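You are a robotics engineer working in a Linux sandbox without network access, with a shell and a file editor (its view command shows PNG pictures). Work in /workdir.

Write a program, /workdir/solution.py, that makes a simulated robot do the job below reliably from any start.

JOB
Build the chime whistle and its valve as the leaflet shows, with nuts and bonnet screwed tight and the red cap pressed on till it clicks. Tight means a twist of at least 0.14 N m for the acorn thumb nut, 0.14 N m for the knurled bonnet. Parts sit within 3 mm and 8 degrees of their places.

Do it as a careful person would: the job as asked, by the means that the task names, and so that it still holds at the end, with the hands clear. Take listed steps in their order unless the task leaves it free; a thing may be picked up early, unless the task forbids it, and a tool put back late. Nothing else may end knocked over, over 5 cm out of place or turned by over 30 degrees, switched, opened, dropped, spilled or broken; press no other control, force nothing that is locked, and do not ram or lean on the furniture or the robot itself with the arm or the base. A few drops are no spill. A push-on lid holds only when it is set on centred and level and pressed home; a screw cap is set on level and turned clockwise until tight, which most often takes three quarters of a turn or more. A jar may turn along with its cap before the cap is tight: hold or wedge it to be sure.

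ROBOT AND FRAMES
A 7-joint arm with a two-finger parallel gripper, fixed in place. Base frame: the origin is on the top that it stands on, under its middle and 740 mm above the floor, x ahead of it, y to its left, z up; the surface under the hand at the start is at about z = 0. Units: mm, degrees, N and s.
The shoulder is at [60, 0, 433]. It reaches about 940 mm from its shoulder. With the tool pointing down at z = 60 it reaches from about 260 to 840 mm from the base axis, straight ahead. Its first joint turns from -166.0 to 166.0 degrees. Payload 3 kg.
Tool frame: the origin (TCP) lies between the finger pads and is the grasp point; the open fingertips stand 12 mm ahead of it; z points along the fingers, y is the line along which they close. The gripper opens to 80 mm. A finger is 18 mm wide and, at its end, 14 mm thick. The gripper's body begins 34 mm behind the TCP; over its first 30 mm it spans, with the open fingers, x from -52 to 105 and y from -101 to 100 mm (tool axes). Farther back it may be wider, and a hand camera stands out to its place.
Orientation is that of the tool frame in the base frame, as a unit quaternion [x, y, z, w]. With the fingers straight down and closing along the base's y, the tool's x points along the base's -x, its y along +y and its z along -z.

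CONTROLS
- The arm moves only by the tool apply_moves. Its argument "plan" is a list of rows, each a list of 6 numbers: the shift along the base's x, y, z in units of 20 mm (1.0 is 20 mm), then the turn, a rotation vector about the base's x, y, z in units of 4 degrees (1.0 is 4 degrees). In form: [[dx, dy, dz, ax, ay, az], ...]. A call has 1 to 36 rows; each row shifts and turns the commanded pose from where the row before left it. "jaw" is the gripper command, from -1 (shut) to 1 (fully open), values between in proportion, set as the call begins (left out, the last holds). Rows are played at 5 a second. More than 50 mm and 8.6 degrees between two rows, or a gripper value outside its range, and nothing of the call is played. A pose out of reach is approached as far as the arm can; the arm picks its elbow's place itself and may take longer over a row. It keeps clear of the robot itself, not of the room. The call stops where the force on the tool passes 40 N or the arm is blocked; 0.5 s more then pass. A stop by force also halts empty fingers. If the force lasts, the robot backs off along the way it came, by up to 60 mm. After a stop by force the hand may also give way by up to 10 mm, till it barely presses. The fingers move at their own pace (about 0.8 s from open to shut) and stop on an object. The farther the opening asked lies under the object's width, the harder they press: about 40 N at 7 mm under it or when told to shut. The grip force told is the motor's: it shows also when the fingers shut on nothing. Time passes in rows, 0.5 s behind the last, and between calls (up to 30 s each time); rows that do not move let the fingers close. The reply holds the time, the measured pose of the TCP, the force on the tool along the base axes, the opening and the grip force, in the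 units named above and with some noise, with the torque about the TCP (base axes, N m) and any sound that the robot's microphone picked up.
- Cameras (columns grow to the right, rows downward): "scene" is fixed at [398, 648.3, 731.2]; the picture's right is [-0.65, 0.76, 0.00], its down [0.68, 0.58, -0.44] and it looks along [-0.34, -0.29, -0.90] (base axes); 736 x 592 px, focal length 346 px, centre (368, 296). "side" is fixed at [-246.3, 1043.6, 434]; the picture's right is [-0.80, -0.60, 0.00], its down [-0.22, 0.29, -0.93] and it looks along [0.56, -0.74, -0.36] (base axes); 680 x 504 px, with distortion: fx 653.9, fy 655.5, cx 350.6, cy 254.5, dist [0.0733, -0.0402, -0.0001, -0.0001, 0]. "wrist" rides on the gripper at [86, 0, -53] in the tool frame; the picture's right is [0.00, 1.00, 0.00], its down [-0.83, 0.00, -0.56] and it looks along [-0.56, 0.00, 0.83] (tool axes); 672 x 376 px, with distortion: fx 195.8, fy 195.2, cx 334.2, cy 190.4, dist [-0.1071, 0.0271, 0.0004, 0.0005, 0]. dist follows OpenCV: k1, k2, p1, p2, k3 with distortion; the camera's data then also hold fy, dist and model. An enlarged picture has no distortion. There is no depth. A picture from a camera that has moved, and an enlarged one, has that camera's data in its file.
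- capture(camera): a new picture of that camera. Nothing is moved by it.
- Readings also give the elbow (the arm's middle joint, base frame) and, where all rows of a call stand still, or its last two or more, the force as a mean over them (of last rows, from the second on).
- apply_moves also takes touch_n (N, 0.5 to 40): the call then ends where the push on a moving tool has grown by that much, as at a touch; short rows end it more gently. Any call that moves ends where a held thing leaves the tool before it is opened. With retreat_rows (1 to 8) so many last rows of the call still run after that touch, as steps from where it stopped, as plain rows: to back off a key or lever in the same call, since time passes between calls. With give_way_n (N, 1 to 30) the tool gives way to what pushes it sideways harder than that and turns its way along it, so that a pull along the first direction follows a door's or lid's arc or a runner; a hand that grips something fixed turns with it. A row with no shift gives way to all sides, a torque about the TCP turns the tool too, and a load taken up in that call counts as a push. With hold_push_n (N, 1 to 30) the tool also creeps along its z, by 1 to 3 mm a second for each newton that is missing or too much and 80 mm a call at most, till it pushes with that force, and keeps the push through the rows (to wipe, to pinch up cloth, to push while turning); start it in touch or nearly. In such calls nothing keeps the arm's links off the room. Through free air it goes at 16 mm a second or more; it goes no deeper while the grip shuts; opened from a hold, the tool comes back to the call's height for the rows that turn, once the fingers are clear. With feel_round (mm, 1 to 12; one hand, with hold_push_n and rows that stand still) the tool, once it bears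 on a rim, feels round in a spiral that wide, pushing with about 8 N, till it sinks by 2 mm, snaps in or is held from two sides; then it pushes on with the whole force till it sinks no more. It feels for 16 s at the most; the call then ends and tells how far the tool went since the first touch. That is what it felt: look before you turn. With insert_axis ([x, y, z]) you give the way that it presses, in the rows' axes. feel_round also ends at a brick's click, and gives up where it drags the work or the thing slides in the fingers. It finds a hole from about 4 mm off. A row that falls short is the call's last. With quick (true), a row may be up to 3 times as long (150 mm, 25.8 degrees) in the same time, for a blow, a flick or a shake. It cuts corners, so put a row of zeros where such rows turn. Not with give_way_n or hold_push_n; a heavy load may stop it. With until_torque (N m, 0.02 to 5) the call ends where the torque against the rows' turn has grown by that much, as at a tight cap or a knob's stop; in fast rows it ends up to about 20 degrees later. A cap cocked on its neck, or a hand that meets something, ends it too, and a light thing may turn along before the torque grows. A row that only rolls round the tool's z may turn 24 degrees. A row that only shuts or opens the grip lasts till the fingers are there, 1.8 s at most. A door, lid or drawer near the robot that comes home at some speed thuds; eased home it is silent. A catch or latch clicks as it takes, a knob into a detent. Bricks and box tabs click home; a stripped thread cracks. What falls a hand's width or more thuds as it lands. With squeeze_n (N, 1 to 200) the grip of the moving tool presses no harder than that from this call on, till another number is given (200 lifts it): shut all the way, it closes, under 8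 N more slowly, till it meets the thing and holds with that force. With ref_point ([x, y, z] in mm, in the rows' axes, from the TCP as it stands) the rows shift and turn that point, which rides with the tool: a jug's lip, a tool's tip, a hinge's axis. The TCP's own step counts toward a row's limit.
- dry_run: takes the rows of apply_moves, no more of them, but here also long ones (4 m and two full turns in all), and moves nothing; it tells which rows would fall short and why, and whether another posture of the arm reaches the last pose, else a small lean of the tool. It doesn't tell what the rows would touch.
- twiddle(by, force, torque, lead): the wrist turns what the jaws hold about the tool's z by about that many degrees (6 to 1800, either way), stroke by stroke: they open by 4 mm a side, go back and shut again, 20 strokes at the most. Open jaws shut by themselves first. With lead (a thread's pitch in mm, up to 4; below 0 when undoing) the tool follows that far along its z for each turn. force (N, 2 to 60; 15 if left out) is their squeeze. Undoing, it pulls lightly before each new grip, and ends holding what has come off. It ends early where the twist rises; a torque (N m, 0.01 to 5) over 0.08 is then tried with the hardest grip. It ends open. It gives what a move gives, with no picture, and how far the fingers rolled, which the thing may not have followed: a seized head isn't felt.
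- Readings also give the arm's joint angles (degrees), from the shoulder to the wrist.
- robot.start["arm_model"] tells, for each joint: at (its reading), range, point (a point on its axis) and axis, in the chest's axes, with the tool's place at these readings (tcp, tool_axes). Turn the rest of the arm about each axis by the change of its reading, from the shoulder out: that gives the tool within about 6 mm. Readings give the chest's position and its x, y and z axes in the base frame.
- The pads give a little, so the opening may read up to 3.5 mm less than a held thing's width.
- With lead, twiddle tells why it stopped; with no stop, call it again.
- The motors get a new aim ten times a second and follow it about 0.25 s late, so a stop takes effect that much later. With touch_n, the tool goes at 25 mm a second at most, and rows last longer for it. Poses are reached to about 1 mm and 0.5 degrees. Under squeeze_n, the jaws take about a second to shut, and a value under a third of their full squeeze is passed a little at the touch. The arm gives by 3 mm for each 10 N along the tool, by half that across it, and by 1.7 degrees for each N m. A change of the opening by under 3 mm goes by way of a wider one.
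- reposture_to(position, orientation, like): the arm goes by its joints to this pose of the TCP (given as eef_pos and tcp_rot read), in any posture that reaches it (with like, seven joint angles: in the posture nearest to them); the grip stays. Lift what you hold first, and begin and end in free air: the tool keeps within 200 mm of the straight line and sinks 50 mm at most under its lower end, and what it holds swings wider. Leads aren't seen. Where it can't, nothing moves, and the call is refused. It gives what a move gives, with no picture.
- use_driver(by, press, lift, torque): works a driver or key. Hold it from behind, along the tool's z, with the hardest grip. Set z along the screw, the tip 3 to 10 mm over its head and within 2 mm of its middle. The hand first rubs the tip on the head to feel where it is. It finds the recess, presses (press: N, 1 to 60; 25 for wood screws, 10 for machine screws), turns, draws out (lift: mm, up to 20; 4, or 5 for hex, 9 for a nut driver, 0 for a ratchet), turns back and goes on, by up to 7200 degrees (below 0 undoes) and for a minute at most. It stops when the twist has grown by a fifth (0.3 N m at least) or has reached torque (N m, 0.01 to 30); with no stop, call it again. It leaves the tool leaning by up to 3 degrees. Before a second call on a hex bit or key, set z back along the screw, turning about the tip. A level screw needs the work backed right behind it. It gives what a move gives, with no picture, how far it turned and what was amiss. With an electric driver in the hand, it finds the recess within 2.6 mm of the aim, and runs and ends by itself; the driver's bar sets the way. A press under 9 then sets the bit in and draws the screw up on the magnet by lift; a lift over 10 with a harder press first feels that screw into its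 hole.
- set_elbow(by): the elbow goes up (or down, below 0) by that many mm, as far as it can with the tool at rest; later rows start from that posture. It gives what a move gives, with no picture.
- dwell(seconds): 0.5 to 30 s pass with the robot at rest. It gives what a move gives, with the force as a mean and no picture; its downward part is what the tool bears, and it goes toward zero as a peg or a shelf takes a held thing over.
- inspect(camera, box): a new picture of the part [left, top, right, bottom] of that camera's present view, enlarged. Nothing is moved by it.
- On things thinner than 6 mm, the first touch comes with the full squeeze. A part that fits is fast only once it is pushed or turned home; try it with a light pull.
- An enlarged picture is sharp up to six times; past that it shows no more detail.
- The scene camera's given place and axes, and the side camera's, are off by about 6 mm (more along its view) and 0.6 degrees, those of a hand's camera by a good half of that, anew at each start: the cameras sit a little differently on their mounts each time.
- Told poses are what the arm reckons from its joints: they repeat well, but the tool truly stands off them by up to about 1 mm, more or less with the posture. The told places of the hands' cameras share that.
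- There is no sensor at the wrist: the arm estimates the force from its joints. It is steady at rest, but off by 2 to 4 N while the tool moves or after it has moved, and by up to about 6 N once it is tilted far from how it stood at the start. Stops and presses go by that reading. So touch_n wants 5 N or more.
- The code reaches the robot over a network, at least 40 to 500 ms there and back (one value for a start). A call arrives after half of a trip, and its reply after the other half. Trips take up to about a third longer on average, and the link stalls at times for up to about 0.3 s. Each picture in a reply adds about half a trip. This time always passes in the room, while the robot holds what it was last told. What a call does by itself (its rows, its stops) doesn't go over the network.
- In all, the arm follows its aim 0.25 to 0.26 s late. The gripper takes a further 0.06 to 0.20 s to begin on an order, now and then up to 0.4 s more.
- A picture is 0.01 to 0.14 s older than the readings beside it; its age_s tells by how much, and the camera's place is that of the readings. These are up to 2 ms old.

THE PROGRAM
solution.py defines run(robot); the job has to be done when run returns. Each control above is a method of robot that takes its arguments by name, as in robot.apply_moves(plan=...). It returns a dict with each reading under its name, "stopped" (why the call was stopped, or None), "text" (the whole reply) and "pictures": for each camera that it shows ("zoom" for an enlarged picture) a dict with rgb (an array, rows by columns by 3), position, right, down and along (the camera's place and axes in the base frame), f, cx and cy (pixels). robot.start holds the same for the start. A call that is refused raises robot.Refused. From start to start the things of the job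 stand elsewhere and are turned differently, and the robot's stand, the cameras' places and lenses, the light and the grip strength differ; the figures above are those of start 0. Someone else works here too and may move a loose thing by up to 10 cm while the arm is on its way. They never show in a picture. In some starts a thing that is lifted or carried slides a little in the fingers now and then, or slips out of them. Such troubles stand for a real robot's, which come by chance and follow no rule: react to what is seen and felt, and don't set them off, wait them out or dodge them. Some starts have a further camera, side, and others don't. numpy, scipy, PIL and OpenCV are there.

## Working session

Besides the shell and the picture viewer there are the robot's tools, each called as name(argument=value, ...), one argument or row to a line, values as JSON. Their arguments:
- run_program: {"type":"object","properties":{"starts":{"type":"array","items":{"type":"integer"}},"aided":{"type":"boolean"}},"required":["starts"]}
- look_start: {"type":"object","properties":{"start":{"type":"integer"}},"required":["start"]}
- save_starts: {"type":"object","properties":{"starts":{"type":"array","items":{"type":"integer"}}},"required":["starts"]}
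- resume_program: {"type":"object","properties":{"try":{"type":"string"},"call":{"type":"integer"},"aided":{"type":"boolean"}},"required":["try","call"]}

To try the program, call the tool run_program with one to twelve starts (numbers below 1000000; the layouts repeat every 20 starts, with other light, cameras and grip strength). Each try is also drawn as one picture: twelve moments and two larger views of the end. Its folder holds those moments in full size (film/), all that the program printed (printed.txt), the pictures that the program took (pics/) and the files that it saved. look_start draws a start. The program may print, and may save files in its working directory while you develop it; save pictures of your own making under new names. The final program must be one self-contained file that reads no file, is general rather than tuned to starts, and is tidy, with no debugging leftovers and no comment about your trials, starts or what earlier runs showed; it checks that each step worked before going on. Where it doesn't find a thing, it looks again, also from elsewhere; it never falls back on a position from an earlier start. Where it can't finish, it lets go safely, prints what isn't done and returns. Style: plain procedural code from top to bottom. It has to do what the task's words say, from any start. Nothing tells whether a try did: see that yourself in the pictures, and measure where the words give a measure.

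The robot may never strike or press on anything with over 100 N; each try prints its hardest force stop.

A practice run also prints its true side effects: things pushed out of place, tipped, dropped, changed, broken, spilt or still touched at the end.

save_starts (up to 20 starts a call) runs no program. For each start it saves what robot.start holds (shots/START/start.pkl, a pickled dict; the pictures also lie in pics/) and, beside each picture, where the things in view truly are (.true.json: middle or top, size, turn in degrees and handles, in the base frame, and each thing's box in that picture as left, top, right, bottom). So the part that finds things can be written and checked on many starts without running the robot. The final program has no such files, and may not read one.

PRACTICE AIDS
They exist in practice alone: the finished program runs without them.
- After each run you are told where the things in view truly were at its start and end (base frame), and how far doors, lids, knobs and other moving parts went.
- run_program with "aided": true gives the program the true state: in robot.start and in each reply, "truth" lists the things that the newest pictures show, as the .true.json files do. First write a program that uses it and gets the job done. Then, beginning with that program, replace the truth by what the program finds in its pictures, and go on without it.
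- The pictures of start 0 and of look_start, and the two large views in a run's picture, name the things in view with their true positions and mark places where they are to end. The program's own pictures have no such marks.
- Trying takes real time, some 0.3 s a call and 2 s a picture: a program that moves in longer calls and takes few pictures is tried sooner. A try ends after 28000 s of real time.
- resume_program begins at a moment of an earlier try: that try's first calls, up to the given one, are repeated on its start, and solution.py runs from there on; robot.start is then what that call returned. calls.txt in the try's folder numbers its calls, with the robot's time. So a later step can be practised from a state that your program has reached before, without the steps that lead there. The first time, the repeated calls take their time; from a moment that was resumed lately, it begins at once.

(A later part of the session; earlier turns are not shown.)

```bash
cd /workdir; cat src/60_plan.py src/65_take.py
```

```text
# ---------------------------------------------------------------- planning grasps

STANDING_LEANS = (0, 10, -12, 20, -20, 27, -27, 34, -33, 41, 48, 60)
UPTURNED_LEANS = (154, 157, 161, 168, 180, -136, -145)


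def crowding(clearance):
    return 3 * np.exp(-clearance / 2.5)


def hold_of(name, lean, grip, aside, ahead):
    """A part in the tool frame, gripped at a height up its axis that lies aside and ahead mm off the TCP."""
    axis, pivot = tool_frame(0, lean)[2], np.array([aside, 0.0, ahead])
    return dict(name=name, axis=axis, foot=pivot - grip[0] * axis, width=grip[1], pivot=pivot)


def lean_of(hold):
    return np.degrees(np.arctan2(hold['axis'][0], -hold['axis'][2]))


def fits_hand(hold):
    boxes = hand_model(int(np.ceil(hold['width'])))[0]
    gaps = box_distance(surface(hold)[:, None], boxes[:, 0], boxes[:, 1]).min(0)
    return gaps[:2].min() > -0.4 and gaps[2:].min() > 1.5


def upright_frame(hold, azimuth):
    """The tool's orientation that makes a held part stand upright, the camera towards azimuth."""
    R = tool_frame(azimuth, lean_of(hold))
    return spin(np.degrees(np.cross(R @ hold['axis'], UP))) @ R


def hidden_by_hand(view, hold, points):
    p, R, _ = view['tool']
    hidden = behind_hand(view, points)
    return hidden if hold is None else hidden | behind_part(SHAPES[hold['name']], p + R @ hold['foot'], R @ hold['axis'], points, view['p'])


def viewpoint(cell, room, hold, R, step):
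    """A place near a step's seat from which the wrist camera sees it past the fingers and the held part."""
    tip = placed(cell['manifold'], step['over'])
    around = tip + corners((-7, -7, -min(10, step['bare'])), (7, 7, 0))
    forwards, above = unit(np.cross(UP, R[:, 1])), tip - R @ hold['foot']
    for up, back in ((22, 0), (22, 18), (38, 0), (25, 40), (50, 20), (30, 65), (60, 45), (25, -30), (50, -40), (80, 0), (90, 50), (90, -50)):
        p = above + up * UP - back * forwards
        view = dict(camera_at(cell, p, R), tool=(p, R, hold['width']))
        if in_picture(view, project(view, around), 25).all() and not hidden_by_hand(view, hold, around).any():
            load = p + surface(hold) @ R.T
            ray = tip + np.arange(25, 120, 6)[:, None] * unit(view['p'] - tip)
            if min(hand_clearance(room, p, R, 40), cdist(np.vstack([load[::3], ray]), room[1]).min(), block_distance(room, load).min()) > 8:
                return [above + up * UP, p]
    return None


def plan_placing(cell, room, hold, step):
    """The best way to bring a held part down on its seat, or None."""
    opening = hold['width'] + 8
    tip = placed(cell['manifold'], step['over'])
    drops = np.arange(0, step['drop'] + 1, 2)
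    stud = hold['foot'] + (step['over'][2] - step['home'] - np.add.outer(drops, np.arange(0, 60, 2)))[..., None] * hold['axis']
    palm = hand_model(int(np.ceil(opening)))[0][6:]
    drops = drops[box_distance(stud[:, :, None], palm[:, 0], palm[:, 1]).min((1, 2)) > 3][:6]
    ways = {}
    for k in range(24):
        azimuth = cell['manifold'][2] + 15 * k - 5
        R = upright_frame(hold, azimuth)
        home = tip * [1, 1, 0] + step['home'] * UP - R @ hold['foot']
        for drop in drops:
            if hand_clearance(room, home + drop * UP, R, opening) > (0.5 if drop == drops[-1] else 2.5):
                clearance = min(hand_clearance(room, home + (drop + up) * UP, R, opening) for up in (0, 15, 35, 60))
                found = clearance > 0.5 and posture_for(room, home + drop * UP, R, cell['joints'])
                if found:
                    cost = found[1] + crowding(clearance) + drop / 40 + tried_before(cell, home, R)
                    ways[k] = dict(cost=cost, azimuth=azimuth, drop=drop, R=R, home=home, found=found)
                break
    if 'tight' in step:
        for k, way in ways.items():
            clockwise = next(n for n in range(1, 10) if n == 9 or (k - n) % 24 not in ways)
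            way['cost'] += 0.3 * (9 - min(clockwise, (LIMITS[6, 1] - way['found'][0][6]) / 15))
    best = None
    for way in sorted(ways.values(), key=lambda way: way['cost']):
        if best and best['cost'] < way['cost'] + 0.5:
            break
        places = viewpoint(cell, room, hold, way['R'], step)
        found = places and posture_for(room, way['home'] + way['drop'] * UP, way['R'], cell['joints'], onward=places)
        high = found and raised(dict(cell, held=hold, opening=hold['width']), room, places[1], way['R'], found[0], 170)
        if high and (best is None or way['cost'] + found[1] - way['found'][1] < best['cost']):
            best = dict(way, cost=way['cost'] + found[1] - way['found'][1], view=places[1], high=high)
    return best


def tried_before(cell, p, R):
    """A cost for doing again what has not worked."""
    return sum(2.0 for q, S in cell['tried'] if np.linalg.norm(p - q) < 25 and np.trace(R.T @ S) > 2.75)


def grasps(part, makeshift):
    """The ways to take hold of a part, the handiest first: cost, key, hold and the tool's orientation.
    Makeshift ones, by its very top, by its foot or from end to end, will do for moving it only."""
    name, shape, tilt = part['name'], SHAPES[part['name']], angle_between(part['axis'], UP)
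    lying = turn(2, heading(part['axis'] if 0.1 < tilt < 179.9 else part['foot'] - SHOULDER)) @ turn(1, tilt)
    leans = STANDING_LEANS if tilt < 8 else UPTURNED_LEANS if tilt > 160 else range(-128 if makeshift else -72, 130, 8)
    spare = [shape.get('top_grip', (shape['height'] - 4, shape['grips'][0][1]))] if tilt < 8 else shape.get('low_grips', [])
    grips = shape['grips'] + spare * makeshift
    found = []
    for lean in leans:
        frames = lying @ tool_frame(np.arange(0, 360, 15), lean)
        slant, roll = np.degrees(np.arccos(-frames[:, 2, 2].clip(-1, 1))), np.degrees(np.arcsin(np.abs(frames[:, 2, 1]).clip(0, 1)))
        usable = (slant < 66) & (roll < 35)
        corner = [(5.5 * np.sign(lean * (tilt - abs(lean))), 8)] * int(45 < tilt < 135 or makeshift and lean != 0)
        for rank, grip in enumerate(grips):
            for aside, ahead in [(0, 0), (0, 3), (0, 6), (0, 8)] + corner:
                hold = hold_of(name, lean, grip, aside, ahead)
                if usable.any() and fits_hand(hold):
                    cost = abs(lean) / (25 if lean > 0 else 15) + (slant / 35) ** 2 + (roll / 18) ** 2 + 0.4 * rank + (ahead / 7) ** 2
                    cost += abs(aside) / 4 + 0.15 * abs(lean - 154) * (tilt > 160 and lean > 0)
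                    found += [(c, (lean, grip, aside, ahead), hold, R) for c, R in zip(cost[usable], frames[usable])]
    if makeshift and abs(tilt - 90) < 12 and shape['height'] < 62:
        for side in (90, -90):
            for R in lying @ turn(1, -90) @ tool_frame(side, np.array([0, 12, -12, 24, -24, 33, -33, 42, 50])):
                for ahead in np.arange(0, shape['radius'] + 4, 4):
                    axis = part['axis'] @ R
                    hold = dict(name=name, axis=axis, foot=ahead * UP - axis * shape['height'] / 2, width=shape['height'], pivot=ahead * UP)
                    cost = 7 + 3 * R[2, 2] + (ahead / 9) ** 2 + 3 * (shape['kind'] == 'bell')
                    found += [(cost, (side, 'ends', 0, ahead), hold, R)] * int(fits_hand(hold))
    return sorted(found, key=lambda grasp: grasp[0])


def askew(part):
    """Last resorts, as grasps gives them: the hand comes down aslant or to one side of the part, and the
    closing fingers pull it straight. The hold tells under 'open' how the part lies until then."""
    found, variants = [], {}
    for cost, key, hold, R in grasps(part, True):
        if key[1] == 'ends' or key not in variants:
            variants[key] = []
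            about = UP @ R if key[1] == 'ends' else np.cross(hold['axis'], [0, 1, 0])
            for skew in (0, 14, -14, 27, -27) if key[3] not in (3, 4, 6) else ():
                twist = spin(skew * about)
                skewed = dict(hold, axis=twist @ hold['axis'], foot=hold['pivot'] + twist @ (hold['foot'] - hold['pivot']))
                points = surface(skewed)
                half = np.abs(points[(np.abs(points[:, 0]) < 13) & (points[:, 2] > -30), 1]).max()
                for side in (0, 0.5, -0.5, 1, -1)[skew == 0:5 if half < 28 else 1]:
                    shifted = dict(skewed, foot=skewed['foot'] + [0, side * (36 - half), 0], width=2 * (half + abs(side) * (36 - half)))
                    if shifted['width'] < 73 and fits_hand(shifted):
                        variants[key].append((abs(skew) / 10 + 1.5 * abs(side), dict(hold, open=shifted), twist.T))
        found += [(cost + extra, key, other, R @ twist) for extra, other, twist in variants[key]]
    return sorted(found, key=lambda grasp: grasp[0])


def best_grasp(cell, room, part, step, candidates):
    """The best of some grasps that there is room for, or None."""
    best, placings = None, {}
    for base, key, hold, R in candidates:
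        if best and base > 0.4 * best['cost'] + 0.6 * best['base'] - 0.2:
            break
        before = hold.get('open', hold)
        p = part['foot'] - R @ before['foot']
        if placings.get(key, True) is None or not within_reach(p, R):
            continue
        way = unit(UP - R[:, 2]) if R[2, 2] > -0.9 else UP
        for spare in (16, 8) if before['width'] <= 64 else (8,):
            opening = before['width'] + spare
            clearance = hand_clearance(room, p, R, opening)
            if not -5 < clearance < 3:
                break
        cost = base + crowding(clearance) + (16 - spare) / 16 + tried_before(cell, p, R)
        if clearance < 0.6 or (best and cost > best['cost']):
            continue
        if min(hand_clearance(room, p + d * way, R, opening) for d in (12, 30, HOVER)) < 0.6:
            continue
        high = posture_for(room, p, R, cell['joints'], onward=[p + HOVER * way])
        if not high:
            continue
        ray = np.linspace(middle(part), p + HOVER * way + R @ cell['mount'][0], 16)[2:]
        cost += high[1] + 2 * ramp(min(cdist(ray, room[1]).min(), block_distance(room, ray).min() + 6), 16, 4)
        way_out = not (best and cost > best['cost']) and freed(dict(cell, held=hold, opening=hold['width']), room, p + HOVER * way, R, high[0], 110)
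        if not way_out:
            continue
        cost += 2 * (way_out[0] is None)
        if key not in placings:
            placings[key] = plan_placing(cell, room, hold, step) if step else dict(cost=0)
        if placings[key] and (best is None or cost + placings[key]['cost'] < best['cost']):
            best = dict(cost=cost + placings[key]['cost'], base=base, hold=hold, key=key, p=p, R=R, way=way, opening=opening, posture=high[0])
    return best


def plan_pick(cell, part, step, anyhow=False):
    """The best grasp of a loose part, or None. With a step, the grasp also lets it be put on its seat."""
    rooms = [room_of(cell, part)] + [room_of(cell, part, pegs=False)] * int(ground_under(cell, middle(part)) > 0)
    for kind in [lambda: grasps(part, step is None)] + [lambda: askew(part)] * anyhow:
        for room in rooms:
            if plan := best_grasp(cell, room, part, step, kind()):
                return plan
    return None


def plan_setting_down(cell, tilt):
    """Where and how to put the held part down on free ground, its axis at tilt from upright; or None."""
    hold, room = cell['held'], room_of(cell)
    spots = MAP[::5, ::5][cv2.erode(cell['table'], disc(49))[::5, ::5] > 0]
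    spots = np.array([np.append(spot, ground_under(cell, np.append(spot, 0))) for spot in spots[np.abs(np.linalg.norm(spots - SHOULDER[:2], axis=1) - 470) < 170]])
    free = np.minimum(cdist(spots[:, :2], room[1][::3, :2]).min(1), block_distance(room, spots + 70 * UP) + 60 * (block_distance(room, spots + 70 * UP) > 58))
    for board in cell['boards']:
        free = np.minimum(free, 2 * np.abs(box_distance(relative(board, spots)[:, :2], *BOARD[:, :2])))
    tool_tilt = min(((lean_of(hold) + side * tilt + 180) % 360 - 180 for side in (1, -1)), key=lambda angle: abs(angle - 12))
    tool_tilt *= abs(hold['axis'][1]) < 0.7
    ways = []
    for spot in spots[np.argsort(np.linalg.norm(spots - cell['p'], axis=1) / 8 - np.minimum(free, 110))[:12]]:
        for azimuth in range(0, 360, 30):
            R = tool_frame(azimuth, tool_tilt)
            p = resting(hold['name'], spot, R @ hold['axis'], spot[2])['foot'] - R @ hold['foot']
            fall = next((up for up in range(0, 30, 2) if hand_clearance(room, p + up * UP, R, hold['width'] + 10) > 0.6), None)
            high = fall is not None and posture_for(room, p + fall * UP, R, cell['joints'], onward=[p + (fall + HOVER) * UP])
            if high:
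                ways.append(dict(cost=high[1] + fall / 2 + tried_before(cell, p, R), p=p + fall * UP, R=R, posture=high[0], spot=spot))
        if len(ways) > 5:
            break
    return min(ways, key=lambda way: way['cost'], default=None)


def swung(p, R, centre, angle):
    """A tool pose turned clockwise about the vertical line through a centre."""
    return centre + turn(2, -angle) @ (p - centre), turn(2, -angle) @ R


def turning_room(room, p, R, centre, opening, posture, way):
    """How far the hand can turn about a vertical line, clockwise (way 1) or back (-1), and its posture then."""
    for angle in range(5, 330, 5):
        q, S = swung(p, R, centre, way * angle)
        after = posture + np.eye(7)[6] * 5 * way if R[2, 2] < -0.9995 else posture_after(room, posture, q, S)
        if after is None or not LIMITS[6, 0] + 6 < after[6] < LIMITS[6, 1] - 6 or hand_clearance(room, q, S, opening) < 2:
            break
        posture = after
    return angle - 5, posture


def plan_strokes(cell, step):
    """The hand's pose at the start of the longest screwing stroke that there is room for, or None."""
    room, opening, best = room_of(cell), SHAPES[step['name']]['grips'][0][1] + 7, None
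    for tilt in (0, -8, -13, -18, 15, 30):
        for height in step['grip']:
            centre = placed(cell['manifold'], step['over'] * [1, 1, 0] + (step['tight'] + height) * UP)
            for azimuth in (heading(centre - SHOULDER) + 180, cell['manifold'][2], cell['manifold'][2] + 180):
                R = tool_frame(azimuth, tilt)
                p = centre - 6 * UP - 6 * R[:, 2]
                high = hand_clearance(room, p, R, opening) > 2 and posture_for(room, p, R, cell['joints'], onward=[p + 50 * UP])
                low = posture_after(room, high[0], p, R) if high else None
                if low is None:
                    continue
                (ahead, _), (back, posture) = (turning_room(room, p, R, centre, opening, low, way) for way in (1, -1))
                p, R = swung(p, R, centre, -back)
                worth = (ahead + back) * (1 - abs(tilt) / 80) * (1 - (height - step['grip'][0]) / 50) / (1 + tried_before(cell, p, R) / 10)
                posture = posture_after(room, posture, p + 50 * UP, R)
                if posture is not None and (best is None or worth > best['worth']):
                    best = dict(worth=worth, span=ahead + back, pose=(p, R), centre=centre, posture=posture, opening=opening)
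                if best and best['worth'] > 240:
                    return best
        if best and best['span'] > 90:
            break
    return best
# ---------------------------------------------------------------- taking a part

def rise(cell, height=120):
    """Lifts the hand straight up, slowly at first, until nothing of it hangs below height or the arm gets cramped."""
    p, R = cell['aim']
    slide(cell, p + 20 * UP, R, speed=50, rest=0)
    ups = np.arange(max(height - lowest(cell, p, R), 25), 24, -15)
    slide(cell, p + next((up for up in ups if track(cell['joints'], p + up * UP, R) is not None), 25) * UP, rest=2)


def look_for(cell, name, spot):
    """Searches for a part that is not where it was: first round a spot, then all over the table."""
    away = np.linalg.norm(MAP - spot[:2], axis=2)
    search(cell, [name], np.exp(-(away / 120) ** 2) + 0.15 * np.exp(-away / 250), 4)
    if missing(cell, [name]) and not any(part['name'] == name and part['merit'] > SURE - 0.15 for part in cell['loose']):
        rise(cell, 250)
        search(cell, [name], specks(cell, look_around(cell, (-70, 0, 70), 350)) + 0.1 * np.exp(-away / 250), 9)


def sharpen(flat, part):
    """Fits a resting part once more, by its edges alone and from starts all round it."""
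    ground = surface(part)[:, 2].min()
    starts = [(size * np.append(way, 0), 0) for size, ways in ((0, CIRCLE[:1]), (2.5, CIRCLE[::3])) for way in ways]
    starts += [start for way in (-5, 5) for start in ((np.zeros(3), way), (way * part['axis'] * [1, 1, 0], 0)) if part['axis'][2] < 0.99]
    fits = [fit_resting(flat, part['name'], middle(part) * [1, 1, 0] + shift, turn(2, angle) @ part['axis'], ground, FINE_SPANS) for shift, angle in starts]
    return max(fits, key=lambda fit: fit[1] - 0.01 * np.linalg.norm(middle(fit[0]) - middle(part)))[0]


def confirm(cell, part):
    """Looks closely at a loose part. Gives it as it is seen now, or None if it is not there."""
    cell['loose'] = [other for other in cell['loose'] if other is not part]
    flat = explain(cell, look_at(cell, surface(part), 20))
    fits = [settle(cell, flat, part['name'], part['axis'], middle(part) * [1, 1, 0], spans) for spans in ((3, 2) + FINE_SPANS[:5], FINE_SPANS[1:5])]
    expected = max(fits, key=lambda fit: fit['likeness'])
    if expected['likeness'] > SURE + 0.15:
        found = [dict(expected, merit=expected['likeness'])]
    else:
        found = [new for new in parts_in(cell, flat) if new['seen'] > 0.6]
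        found += [dict(expected, merit=expected['likeness'] - 0.05)] * (int(expected['likeness'] > SURE - 0.1 and expected['seen'] > 0.15))
    for new in found:
        merge(cell, new)
    same = [new for new in cell['loose'] if any(new is other for other in found) and new['name'] == part['name'] and new['merit'] > SURE - 0.15]
    seen = min(same, key=lambda new: np.linalg.norm(middle(new) - middle(part)), default=None)
    if seen is not None and SHAPES[seen['name']]['colour'] == 'steel':
        flat['view']['screens'] = platforms(cell)
        seen.update(sharpen(flat, seen))
    return seen


def approach(cell, part, step):
    """Brings the hand over a part and checks that it is as expected. Gives the part and its grasp."""
    for _ in range(4):
        plan = plan_pick(cell, part, step, anyhow=step is None)
        if plan is None:
            return part, None
        cell['tried'].append((plan['p'], plan['R']))
        try:
            travel(cell, plan['p'] + HOVER * plan['way'], plan['R'], plan['posture'], opening=plan['opening'])
        except NoWay:
            continue
        seen = confirm(cell, part)
        if seen is None:
            cell['lost'] = part['name'], middle(part)
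            raise Trouble(f"the {part['name']} is not where it was")
        R = spin(np.degrees(np.cross(part['axis'], seen['axis']))) @ plan['R']
        p = seen['foot'] - R @ plan['hold'].get('open', plan['hold'])['foot']
        alike = angle_between(part['axis'], seen['axis']) < 9 and np.linalg.norm(p - plan['p']) < 9
        if alike and hand_clearance(room_of(cell, seen, False), p, R, plan['opening']) > 0:
            return seen, dict(plan, p=p, R=R)
        part = seen
        cell['tried'].pop()
    raise Trouble(f"the {part['name']} could not be approached")


def fit_held(view, hold, spans):
    """Fits the held part to a picture, in the tool frame."""
    p, R, _ = view['tool']
    part, support = fit_part([view], dict(hold, foot=p + R @ hold['foot'], axis=R @ hold['axis']), [2, 0.4, 2, 0.2, 2, 0.2], spans, R)
    return dict(hold, foot=(part['foot'] - p) @ R, axis=part['axis'] @ R, support=support)


def find_held(cell, view, expected, pitches):
    """Finds the held part in a picture, though it may have slid in the fingers or pitched about them."""
    (p, R, _), unmoved = view['tool'], fit_held(view, expected, FINE_SPANS)
    fits = [(unmoved['support'], unmoved)]
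    across = unit(np.cross([0, 1, 0], middle(expected) - cell['mount'][0]))
    for pitch in pitches:
        axis = turn(1, pitch) @ expected['axis']
        foot = expected['pivot'] + turn(1, pitch) @ (expected['foot'] - expected['pivot'])
        shift = np.dot(best_shift(view, *outline(SHAPES[expected['name']], p + R @ foot, R @ axis, view['p']), 8) @ R, across)
        for way in (axis, np.cross([0, 1, 0], axis)):
            slid = way * shift / np.copysign(max(abs(np.dot(way, across)), 0.4), np.dot(way, across))
            other = fit_held(view, dict(expected, foot=foot + slid, axis=axis), (2.5, 2) + FINE_SPANS)
            fits.append((other['support'] - 0.05 - abs(pitch) / 250, other))
    return max(fits, key=lambda fit: fit[0])[1]


def take(cell, part, plan):
    """Grips a part, notes how it looks in the fingers, and lifts it."""
    go(cell, plan['p'] + 16 * plan['way'], plan['R'], rest=0)
    slide(cell, plan['p'], speed=25, rest=2, touch_n=10)
    short = np.linalg.norm(cell['p'] - plan['p'])
    if short < 2.5:
        set_jaws(cell, 0)
    cell['loose'] = [other for other in cell['loose'] if other is not part]
    if short >= 2.5 or not -3.5 < cell['opening'] - plan['hold']['width'] < 1.5:
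        set_jaws(cell, plan['opening'])
        slide(cell, cell['p'] + 50 * plan['way'])
        cell['lost'] = part['name'], middle(part)
        raise Trouble(f"the {part['name']} was not gripped")
    foot, axis = plan['p'] + plan['R'] @ plan['hold']['foot'], plan['R'] @ plan['hold']['axis']
    hold = dict(plan['hold'], foot=(foot - cell['p']) @ cell['R'], axis=axis @ cell['R'], gap=cell['opening'])
    view = dict(look_at(cell, surface(dict(part, foot=foot, axis=axis)), 9), screens=platforms(cell))
    hold['look'] = find_held(cell, view, hold, (0,))
    # The camera tells a sideways offset well, and a small one across its line of sight only for a leaning part.
    offset = middle(hold['look']) - middle(hold)
    across = unit(np.cross([0, 1, 0], middle(hold) - cell['mount'][0]))
    level = unit(np.cross([0, 1, 0], UP @ cell['R']))
    if hold['look']['support'] > 0.4:
        hold['foot'] = hold['foot'] + offset * [0, 1, 0]
        if abs(np.dot(across, offset)) > 1.5 and abs(np.dot(across, level)) > 0.45:
            hold['foot'] += level * np.dot(across, offset) / np.dot(across, level)
        elif abs(np.dot(across, hold['axis'])) < 0.5:
            hold['foot'] += across * np.clip(np.dot(across, offset), -1.5, 1.5)
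    cell['held'] = hold
    go(cell, plan['p'] + HOVER * plan['way'], rest=0)


def check_hold(cell):
    """Looks whether the held part has slid in the fingers, and allows for it. Tells by how many mm."""
    hold = cell['held']
    before, view = hold['look'], look_at(cell, carried(cell, cell['p'], cell['R']), 9)
    now = find_held(cell, view, before, ())
    if now['support'] < 0.8 * before['support']:
        now = find_held(cell, view, before, (0, -12, 12, -28, 28))
    if now['support'] < 0.55 * before['support']:
        hold['unsure'] = True
        raise Trouble(f"the {hold['name']} has shifted in the fingers")
    slid = np.abs(surface(now) - surface(before)).max()
    if slid > 0.8:
        hold.update(foot=hold['foot'] + now['foot'] - before['foot'], axis=unit(hold['axis'] + now['axis'] - before['axis']), look=now)
    return slid


def let_go(cell, spare=8):
    hold, cell['held'] = cell['held'], None
    set_jaws(cell, max(hold['width'], cell['opening']) + spare)


def set_down(cell, tilt):
    """Puts the held part down on free ground and finds out how it has come to rest."""
    name, plan = cell['held']['name'], plan_setting_down(cell, tilt)
    if plan is None:
        raise NoWay(f'no room to put the {name} down')
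    cell['tried'].append((plan['p'], plan['R']))
    travel(cell, plan['p'] + HOVER * UP, plan['R'], plan['posture'], rest=0)
    go(cell, plan['p'] + 15 * UP, plan['R'], rest=0)
    slide(cell, plan['p'], speed=25, touch_n=8)
    let_go(cell, 10)
    rise(cell)
    cell['lost'] = name, plan['spot']


def lay_aside(cell, part):
    """Moves a part to free ground; one that stands on its head is laid on its side. Tells whether it could."""
    part, plan = approach(cell, part, None)
    if plan is not None:
        take(cell, part, plan)
        tilt = angle_between(part['axis'], UP)
        set_down(cell, 90 if tilt > 160 else tilt)
    return plan is not None


def hemmed_in(cell, part):
    """Whether a part close to the manifold would be out of the hand's reach by the time that its turn comes."""
    due = max(k for k, step in enumerate(STEPS) if step['name'] == part['name'])
    if len(cell['built']) >= min(due, 9) or part['merit'] <= SURE or box_distance(relative(cell['manifold'], middle(part)), *BAR) > 220:
        return False
    if 'hemmed in' not in part:
        upright = part['axis'][2] > 0.99
        built = [dict(name=step['name'], axis=UP, foot=step['over'] * [1, 1, 0] + [0, side * upright, step['home']]) for step in STEPS[:due] for side in (-4, 4)]
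        loose = [other for other in cell['loose'] if any(step['name'] == other['name'] for step in STEPS[due:])]
        part['hemmed in'] = plan_pick(dict(cell, built=built, loose=loose), part, None if upright else STEPS[due]) is None
    return part['hemmed in']


def fetch(cell, step):
    """Takes a step's part so that it can be put on, or else moves a part that is badly placed."""
    name = step['name']
    for part in cell['loose']:
        if hemmed_in(cell, part) and lay_aside(cell, part):
            return
    candidates = [part for part in cell['loose'] if part['name'] == name]
    if not candidates:
        cell['lost'] = name, placed(cell['manifold'], np.zeros(3))
        raise Trouble(f'the {name} is not in sight')
    candidates.sort(key=lambda part: min(part['merit'], SURE + 0.1) + 0.1 * part['axis'][2] - np.linalg.norm(part['foot'] - cell['p']) / 1e4)
    for part in [other for other in candidates[::-1] if other['merit'] > SURE] or candidates[-1:]:
        part, plan = approach(cell, part, step)
        if plan is not None:
            return take(cell, part, plan)
    nearby = sorted(cell['loose'], key=lambda other: np.linalg.norm(middle(other) - middle(part)))
    if not any(lay_aside(cell, other) for other in nearby[:4] if np.linalg.norm(middle(other) - middle(part)) < 130):
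        part['merit'], cell['lost'] = SURE - 0.18, (name, middle(part))
        raise Trouble(f'the {name} cannot be taken')
```

```bash
cd /workdir; cat src/70_fit.py src/90_run.py src/55_survey.py
```

```text
# ---------------------------------------------------------------- putting a part on

def refit_manifold(cell, view, pose, spans):
    keep = lambda view, points: ~hidden_by_hand(view, cell['held'], points)
    values, support, _ = fit_manifold(cell, [view], pose, [4, 4, 2, 0.01] + [0.001] * 6, spans, keep)
    return values[:3], support


def track_manifold(cell):
    """Measures the manifold's place anew, and searches for it if it has gone. Tells by how many mm it has moved."""
    before = manifold_points(cell)
    pose, support = refit_manifold(cell, look_at(cell, before, 15), cell['manifold'], [3, 2, 1.5, 1, 0.7, 0.5, 0.4])
    for _ in range(4):
        if support > 0.5:
            cell['manifold'] = pose
            return np.linalg.norm(manifold_points(cell) - before, axis=1).max()
        rise(cell, 200)
        if stand_over(cell, placed(cell['manifold'], 60 * UP), 400):
            found = find_manifold(cell, [photograph(cell)], near(cell['manifold'], 160), 0.4)
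            view = look_at(cell, before, 110)
            starts = [cell['manifold']] + ([] if found is None else [found, found + [0, 0, 180]])
            pose, support = max((refit_manifold(cell, view, start, [10, 8, 6, 4, 3, 2, 1.5, 1, 0.7]) for start in starts), key=lambda fit: fit[1])
            before = before + 1000 * UP * (support > 0.5)
    raise Trouble('the manifold was not found again')


def find_tip(cell, shape, foot, low, high):
    """Where the axis of something upright on the manifold is, going by its edges between two heights."""
    foot = placed(cell['manifold'], foot)
    view = look_at(cell, foot * [1, 1, 0] + np.array([low * UP, high * UP]), shape['radius'] + 8)
    keep = lambda view, points: (points[:, 2] > low) & (points[:, 2] < high + 1) & ~hidden_by_hand(view, cell['held'], points)
    model = part_model(shape, lambda values: (foot + np.append(values, 0), UP), 0.5)
    values, support, _ = fit_edges([view], model, np.zeros(2), [1.5, 1.5], FINE_SPANS, keep)
    return (foot + np.append(values, 0)) * [1, 1, 0], support


def bring(cell, step):
    """Carries the held part to its seat and measures both. Gives the plan, with the seat's place."""
    for _ in range(4):
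        plan = plan_placing(cell, room_of(cell), cell['held'], step)
        if plan is None:
            cell['held']['unsure'] = True
            raise Trouble(f"the {step['name']} cannot be put on as it is held")
        cell['tried'].append((plan['home'], plan['R']))
        try:
            travel(cell, plan['high'][0], plan['R'], plan['high'][1])
        except NoWay:
            continue
        if track_manifold(cell) > 5:
            continue
        go(cell, plan['view'], plan['R'], rest=2)
        if check_hold(cell) > 4:
            continue
        plan['tip'], support = find_tip(cell, *step['onto'], step['over'][2] - step['bare'], step['over'][2])
        if support > 0.3:
            return plan
    raise Trouble(f"the seat of the {step['name']} could not be measured")


def lower_onto(cell, step, plan):
    """Lowers the held part onto its seat; where it lands on the rim, lifts it and feels for the hole."""
    hold = cell['held']
    R = upright_frame(hold, plan['azimuth'])
    first, last = plan['tip'] - R @ hold['foot'], placed(cell['manifold'], step['over']) * [1, 1, 0] - R @ hold['foot']
    last = last if step['name'] in ('plunger', 'bonnet', 'cap') else first
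    goal = step['home'] + plan['drop'] - (3 if step['drop'] == 0 and step['name'] != 'plunger' else 0)
    go(cell, first + max(step['over'][2] + 12, (cell['p'] - first)[2]) * UP, R, rest=0)
    for offset in FEELERS @ turn(2, plan['azimuth']).T:
        go(cell, first + offset + (step['entry'] + 4) * UP, R, speed=90, rest=2)
        if offset.any() and check_hold(cell) > 2:
            break
        reply = slide(cell, first + offset + max(goal, step['entry'] - 7) * UP, speed=25, rest=0, touch_n=step['push']) if last is not first else None
        if not (reply and reply['stopped']):
            slide(cell, last + offset + goal * UP, speed=25, touch_n=step['push'])
        if (cell['p'] - first)[2] < step['inside']:
            return
    raise Trouble(f"the {step['name']} does not go on")


def shows_colour(cell, view, part):
    """Whether a picture has an upright part's colour where its upper end should be."""
    shape = SHAPES[part['name']]
    points = part['foot'] + shape['skin'][shape['skin'][:, 2] > 0.7 * shape['height']] * [0.7, 0.7, 1]
    shares = sample(colours(cell, view)[shape['colour']], project(view, points[~behind_hand(view, points)]))
    return shares.sum() > 0.15 * len(shares)


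def seated(cell, step, height):
    """Looks whether a step's part sits on its seat, with its foot at about that height."""
    part = dict(name=step['name'], axis=UP, foot=placed(cell['manifold'], step['over'] * [1, 1, 0] + height * UP))
    others = [(SHAPES[other['name']], placed(cell['manifold'], other['foot'])) for other in cell['built'] if other['step'] != step['title']]
    others = [(shape, foot) for shape, foot in others + [(FITTINGS[3][0], placed(cell['manifold'], FITTINGS[3][1]))]
              if np.linalg.norm((foot - part['foot'])[:2]) > 5 or foot[2] + shape['height'] < height + SHAPES[part['name']]['height'] - 3]

    def keep(view, points):
        return ~np.any([behind_part(shape, foot, UP, points, view['p']) for shape, foot in others], 0)
    for attempt in range(3):
        if attempt == 0 or stand_over(cell, middle(part), 190):
            view = look_at(cell, surface(part), 12)
            fits = [fit_part([view], dict(part, foot=part['foot'] + up * UP), [0.8, 0.8, 1.5, 1, 1, 0.01], FINE_SPANS, keep=keep) for up in (0, 2.5, -2.5)]
            found, support = max(fits, key=lambda fit: fit[1])
            if support > 0.5 * SHAPES[part['name']]['crisp'] and abs(found['foot'][2] - height) < 4 and shows_colour(cell, view, part):
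                return True
    return False


def enter_built(cell, step, height):
    cell['built'] = [part for part in cell['built'] if part['step'] != step['title']]
    cell['built'].append(dict(step=step['title'], name=step['name'], axis=UP, foot=step['over'] * [1, 1, 0] + height * UP))


def put_on(cell, step):
    """Puts the held part on its seat, lets go and sees that it has stayed there."""
    plan, cell['clicked'] = bring(cell, step), False
    lower_onto(cell, step, plan)
    if 'tight' in step:
        start_thread(cell, step)
    spot = cell['p']
    let_go(cell)
    rise(cell, max(step['over'][2], step['home'] + SHAPES[step['name']]['height']) + 20)
    if not seated(cell, step, step['home']):
        cell['lost'] = step['name'], spot
        raise Trouble(f"the {step['name']} is not on its seat")
    enter_built(cell, step, step['home'])
# ---------------------------------------------------------------- the job

def recover(cell, step):
    """Gets the hand clear after a setback, and finds a part that has gone astray."""
    if cell['held'] is None and 1.5 < cell['opening'] < 45 and cell['gripping']:
        set_jaws(cell, cell['opening'] + 7, squeeze_n=200)
    if lowest(cell, cell['p'], cell['R']) < 160:
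        rise(cell, 170)
    hold = cell['held']
    if hold is not None and (hold.get('unsure') or hold['name'] != step['name']):
        hold['unsure'] = True
        set_down(cell, 0 if abs(lean_of(hold)) < 35 else SHAPES[hold['name']]['rest'])
    if cell['lost'] is not None:
        (name, spot), cell['lost'] = cell['lost'], None
        set_jaws(cell, 80)
        at_seat = name == step['name'] and np.linalg.norm((spot - placed(cell['manifold'], step['over']))[:2]) < 25
        if at_seat and stand_over(cell, placed(cell['manifold'], step['over']), 260):
            track_manifold(cell)
            if any(seated(cell, step, step[height]) for height in ('home', 'tight') if height in step):
                return enter_built(cell, step, step['home'])
        look_for(cell, name, spot)


def carry_out(cell, step):
    """Does one step of the leaflet, trying again after a setback."""
    cell['tried'], cell['clicked'] = [], False
    for attempt in range(20):
        try:
            if attempt:
                recover(cell, step)
            if not any(part['step'] == step['title'] for part in cell['built']):
                if cell['held'] is None:
                    fetch(cell, step)
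                if cell['held'] is None:
                    continue
                put_on(cell, step)
            if 'tight' in step:
                tighten(cell, step)
            if step['name'] == 'cap' and not cell['clicked']:
                press_home(cell, step)
            return
        except SETBACKS as trouble:
            print(f"{step['title']}: {trouble}")
    raise Trouble(f"the {step['title']} could not be fitted")


def stand_clear(cell):
    """Puts down whatever is still held and leaves the hand open, well above the work."""
    for _ in range(3):
        try:
            if cell['held'] is None and cell['gripping']:
                set_jaws(cell, cell['opening'] + 7, squeeze_n=200)
            rise(cell, 200)
            if cell['held'] is not None:
                cell['held']['unsure'] = True
                set_down(cell, 0 if abs(lean_of(cell['held'])) < 35 else SHAPES[cell['held']['name']]['rest'])
            return set_jaws(cell, 80)
        except SETBACKS as trouble:
            print(f'While standing clear: {trouble}')


def new_cell(robot):
    """All that the program knows about the robot and its surroundings."""
    cell = dict(robot=robot, error=np.zeros(6), manifold=None, wall=None, leaflet=None, boards=[],
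                loose=[], built=[], held=None, lost=None, looks=[], tried=[], clicked=False)
    note(cell, robot.start)
    view = cell['lens'] = as_view(robot.start['pictures']['wrist'])
    cell['mount'] = (view['told_p'] - cell['p']) @ cell['R'], view['told_R'] @ cell['R']
    return cell


def survey(cell):
    """Finds the big things and the parts, trying again after a setback."""
    for _ in range(3):
        try:
            return search(cell, list(SHAPES), specks(cell, survey_furniture(cell)), 10)
        except SETBACKS as trouble:
            print(f'While surveying: {trouble}')
            rise(cell, 300)
    raise Trouble('the table could not be surveyed')


def run(robot):
    cell, steps = new_cell(robot), list(STEPS)
    try:
        survey(cell)
        while steps:
            carry_out(cell, steps[0])
            print(f"{steps.pop(0)['title']}: done")
    except SETBACKS as trouble:
        print(f"Stopping: {trouble}. Not done: {', '.join(step['title'] for step in steps)}.")
    stand_clear(cell)
# ---------------------------------------------------------------- surveying the table

def look_around(cell, azimuths, reach):
    """Wide pictures from high above the table."""
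    views = []
    for azimuth in sorted(azimuths, reverse=heading(cell['p'] - SHOULDER) > 0):
        p, R = SHOULDER * [1, 1, 0] + turn(2, azimuth) @ [reach, 0, 430], tool_frame(azimuth + 180, 14)
        swing(cell, posture_for(room_of(cell), p, R, cell['joints'])[0])
        views.append(photograph(cell))
    return views


def manifold_points(cell):
    return placed(cell['manifold'], np.vstack([corners(*PLATE), list(STUDS.values())]))


def calibrate(cell):
    """Measures the manifold from several sides, and with it how the camera sits on the hand."""
    pose, room, views = cell['manifold'], room_of(cell), []
    outline_points = np.vstack([manifold_points(cell), placed(pose, [(92, 0, 140)])])
    for side, along in ((90, 0), (180, -70), (180, 70), (270, 0))[::1 if cell['joints'][6] < -45 else -1]:
        R = tool_frame(heading(pose - SHOULDER) + side)
        for z in (205, 245, 290):
            p = placed(pose, [along, 0, z]) + 15 * R[:, 0]
            found = posture_for(room, p, R, cell['joints'])
            if found and hand_clearance(room, p, R, 80) > 22:
                travel(cell, p, R, found[0])
                views.append(look_at(cell, outline_points, 14))
                break
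    fits = [fit_manifold(cell, views, pose + [0, 0, flip], [6, 6, 3, 0.01, 3, 3, 8, 0.4, 0.4, 0.4], [10, 8, 6, 4, 3, 2, 1.5, 1, 0.7, 0.5, 0.4])
            for flip in (0, 180)]
    values, support, _ = max(fits, key=lambda fit: fit[1])
    if support < 0.45:
        raise Trouble('the manifold could not be measured')
    cell['manifold'], cell['error'] = values[:3], values[4:]


def survey_furniture(cell):
    """Finds the manifold, the leaflet, the wall and the boards."""
    views = []
    for azimuths, reach in (((-60, 0, 60), 350), ((-90, -30, 30, 90), 400)):
        views += look_around(cell, azimuths, reach)
        cell['green'] = table_colour(views)
        cell['manifold'] = find_manifold(cell, views, near(SHOULDER, 850), 0.7)
        if cell['manifold'] is not None:
            break
    else:
        raise Trouble('the manifold was not found')
    find_furniture(cell, views)
    calibrate(cell)
    for view in views:
        correct(view, cell['error'])
    find_furniture(cell, views)
    cell['boards'] = [fit_board(views, board, [8, 8, 3], [8, 5, 3, 2, 1.5]) for board in cell['boards']]
    return views


def specks(cell, views):
    """A map of where wide pictures show small things of the parts' colours."""
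    tint = np.minimum(sum(from_above(cell, views, colour, 15) for colour in COLOURS), 1)
    beside = box_distance(relative(cell['manifold'], np.dstack([MAP, np.zeros(MAP.shape[:2])])), *PLATE) > 12
    return (0.02 + cv2.morphologyEx(tint, cv2.MORPH_TOPHAT, disc(13)) * cv2.erode(cell['table'], disc(7))) * beside


def in_sight(room, spot, eye):
    """Whether neither the furniture nor the robot's own column stands between a spot and the eye."""
    ray = spot + np.linspace(0.12, 0.9, 24)[:, None] * (eye - spot)
    return block_distance(room, ray).min() > 3 and np.linalg.norm((ray - SHOULDER)[:, :2], axis=1).min() > 110


def stand_over(cell, spot, distance):
    """Brings the camera to look aslant at a spot, from a side that it has not yet been seen from."""
    room, ways = room_of(cell), []
    earlier = [eye - spot for target, eye in cell['looks'] if np.linalg.norm(target - spot) < 130]
    for azimuth in heading(spot - SHOULDER) + np.arange(0, 360, 30):
        for slant in (28, 15, 42):
            R, eye = tool_frame(azimuth, 18 - slant), spot + distance * pointing(azimuth, slant)
            p = eye - R @ cell['mount'][0]
            if in_sight(room, spot, eye) and hand_clearance(room, p, R, 80) > 20:
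                found = posture_for(room, p, R, cell['joints'], 0.006)
                if found and found[1] < 12:
                    repeats = sum(3 * np.exp(-angle_between(eye - spot, other) / 25) for other in earlier)
                    ways.append((found[1] + abs(slant - 28) / 12 + repeats, p, R, found[0]))
    for _, p, R, posture in sorted(ways, key=lambda way: way[0])[:4]:
        try:
            travel(cell, p, R, posture, rest=0)
        except NoWay:
            continue
        cell['looks'].append((spot, p + R @ cell['mount'][0]))
        return True
    return False


def merge(cell, part):
    """Enters a newly seen part, unless one that was seen better stands in its place."""
    rivals = [other for other in cell['loose'] if overlap(part, other)]
    if all(other['merit'] < part['merit'] for other in rivals):
        cell['loose'] = [other for other in cell['loose'] if not overlap(part, other)] + [part]


def overlap(part, other):
    cores = [thing['foot'] + np.linspace(0.15, 0.85, 7)[:, None] * SHAPES[thing['name']]['height'] * thing['axis'] for thing in (part, other)]
    return cdist(*cores).min() < 0.33 * sum(SHAPES[thing['name']]['grips'][0][1] for thing in (part, other)) + 2


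def explain(cell, view):
    """Lays a picture out, forgets the parts that have gone from it and strikes out those surely in it."""
    cell['boards'] = [fit_board([view], board, [3, 3, 0.3], [3, 2, 1.5, 1]) for board in cell['boards']]
    flat, kept = flatten(cell, view), []
    for part in cell['loose']:
        seen, filled, _ = coverage(flat, part) if in_picture(view, project(view, middle(part)), -150) else (0, 1, 0)
        if seen < 0.7 or filled > 0.55 * SHAPES[part['name']]['filled']:
            kept += [part]
    cell['loose'], flat['shown'] = kept, flat['known']
    for part in kept:
        if part['merit'] > SURE and in_picture(view, project(view, middle(part)), -150):
            account_for(flat, part)
    return flat


def examine(cell, box):
    """Looks at a part of the camera's field, and closely at whatever is new there. Gives a map of what was seen."""
    flat = explain(cell, photograph(cell, box))
    for colour in COLOURS:
        for blob in blobs(flat, colour)[:9]:
            if (blob * flat['known']).sum() > 0.5 * blob.sum():
                spots = flat['origin'] + np.argwhere(blob)[::5, ::-1]
                close = explain(cell, look_at(cell, np.column_stack([spots, np.zeros(len(spots))]), 30))
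                for part in parts_in(cell, close):
                    if part['seen'] > 0.6:
                        merge(cell, part)
                    if part['seen'] > 0.85:
                        account_for(flat, part)
    return sample(cv2.blur(flat['shown'], (31, 31)), MAP - flat['origin'])


def missing(cell, names):
    """Whether any part of these names is still to be found. Where one is, doubles become doubtful."""
    known = [part['name'] for part in cell['built'] + [part for part in cell['loose'] if part['merit'] > SURE]]
    spare = {name: known.count(name) - sum(step['name'] == name for step in STEPS) for name in SHAPES}
    if all(spare[name] >= 0 for name in names):
        return False
    for part in cell['loose']:
        if spare[part['name']] > 0:
            part['merit'] = min(part['merit'], SURE)
    return True


def search(cell, names, interest, looks):
    """Looks over the table, where it is of most interest first, until the named parts are accounted for."""
    table = cell['table'] * near(SHOULDER, 900) * ~near(SHOULDER, 110)
    interest, first = interest * table, len(cell['looks'])
    for _ in range(looks):
        if not missing(cell, names):
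            return
        worth = cv2.GaussianBlur(interest, (0, 0), 80 / MAP_STEP) * table
        doubt = 0.6 * worth.max()
        for part in cell['loose']:
            tries = sum(np.linalg.norm(spot - part['foot']) < 60 for spot, _ in cell['looks'][first:])
            worth += (SURE - 0.2 < part['merit'] <= SURE) * doubt * 0.4 ** tries * near(part['foot'], 8)
        spot = np.append(MAP.reshape(-1, 2)[worth.argmax()], 15)
        try:
            seen = examine(cell, TILE) if stand_over(cell, spot, 350) else 0
        except SETBACKS as trouble:
            print(f'While searching: {trouble}')
            seen = 0
        interest = interest * (1 - 0.9 * seen) * (1 - 0.5 * near(spot, 100))
```

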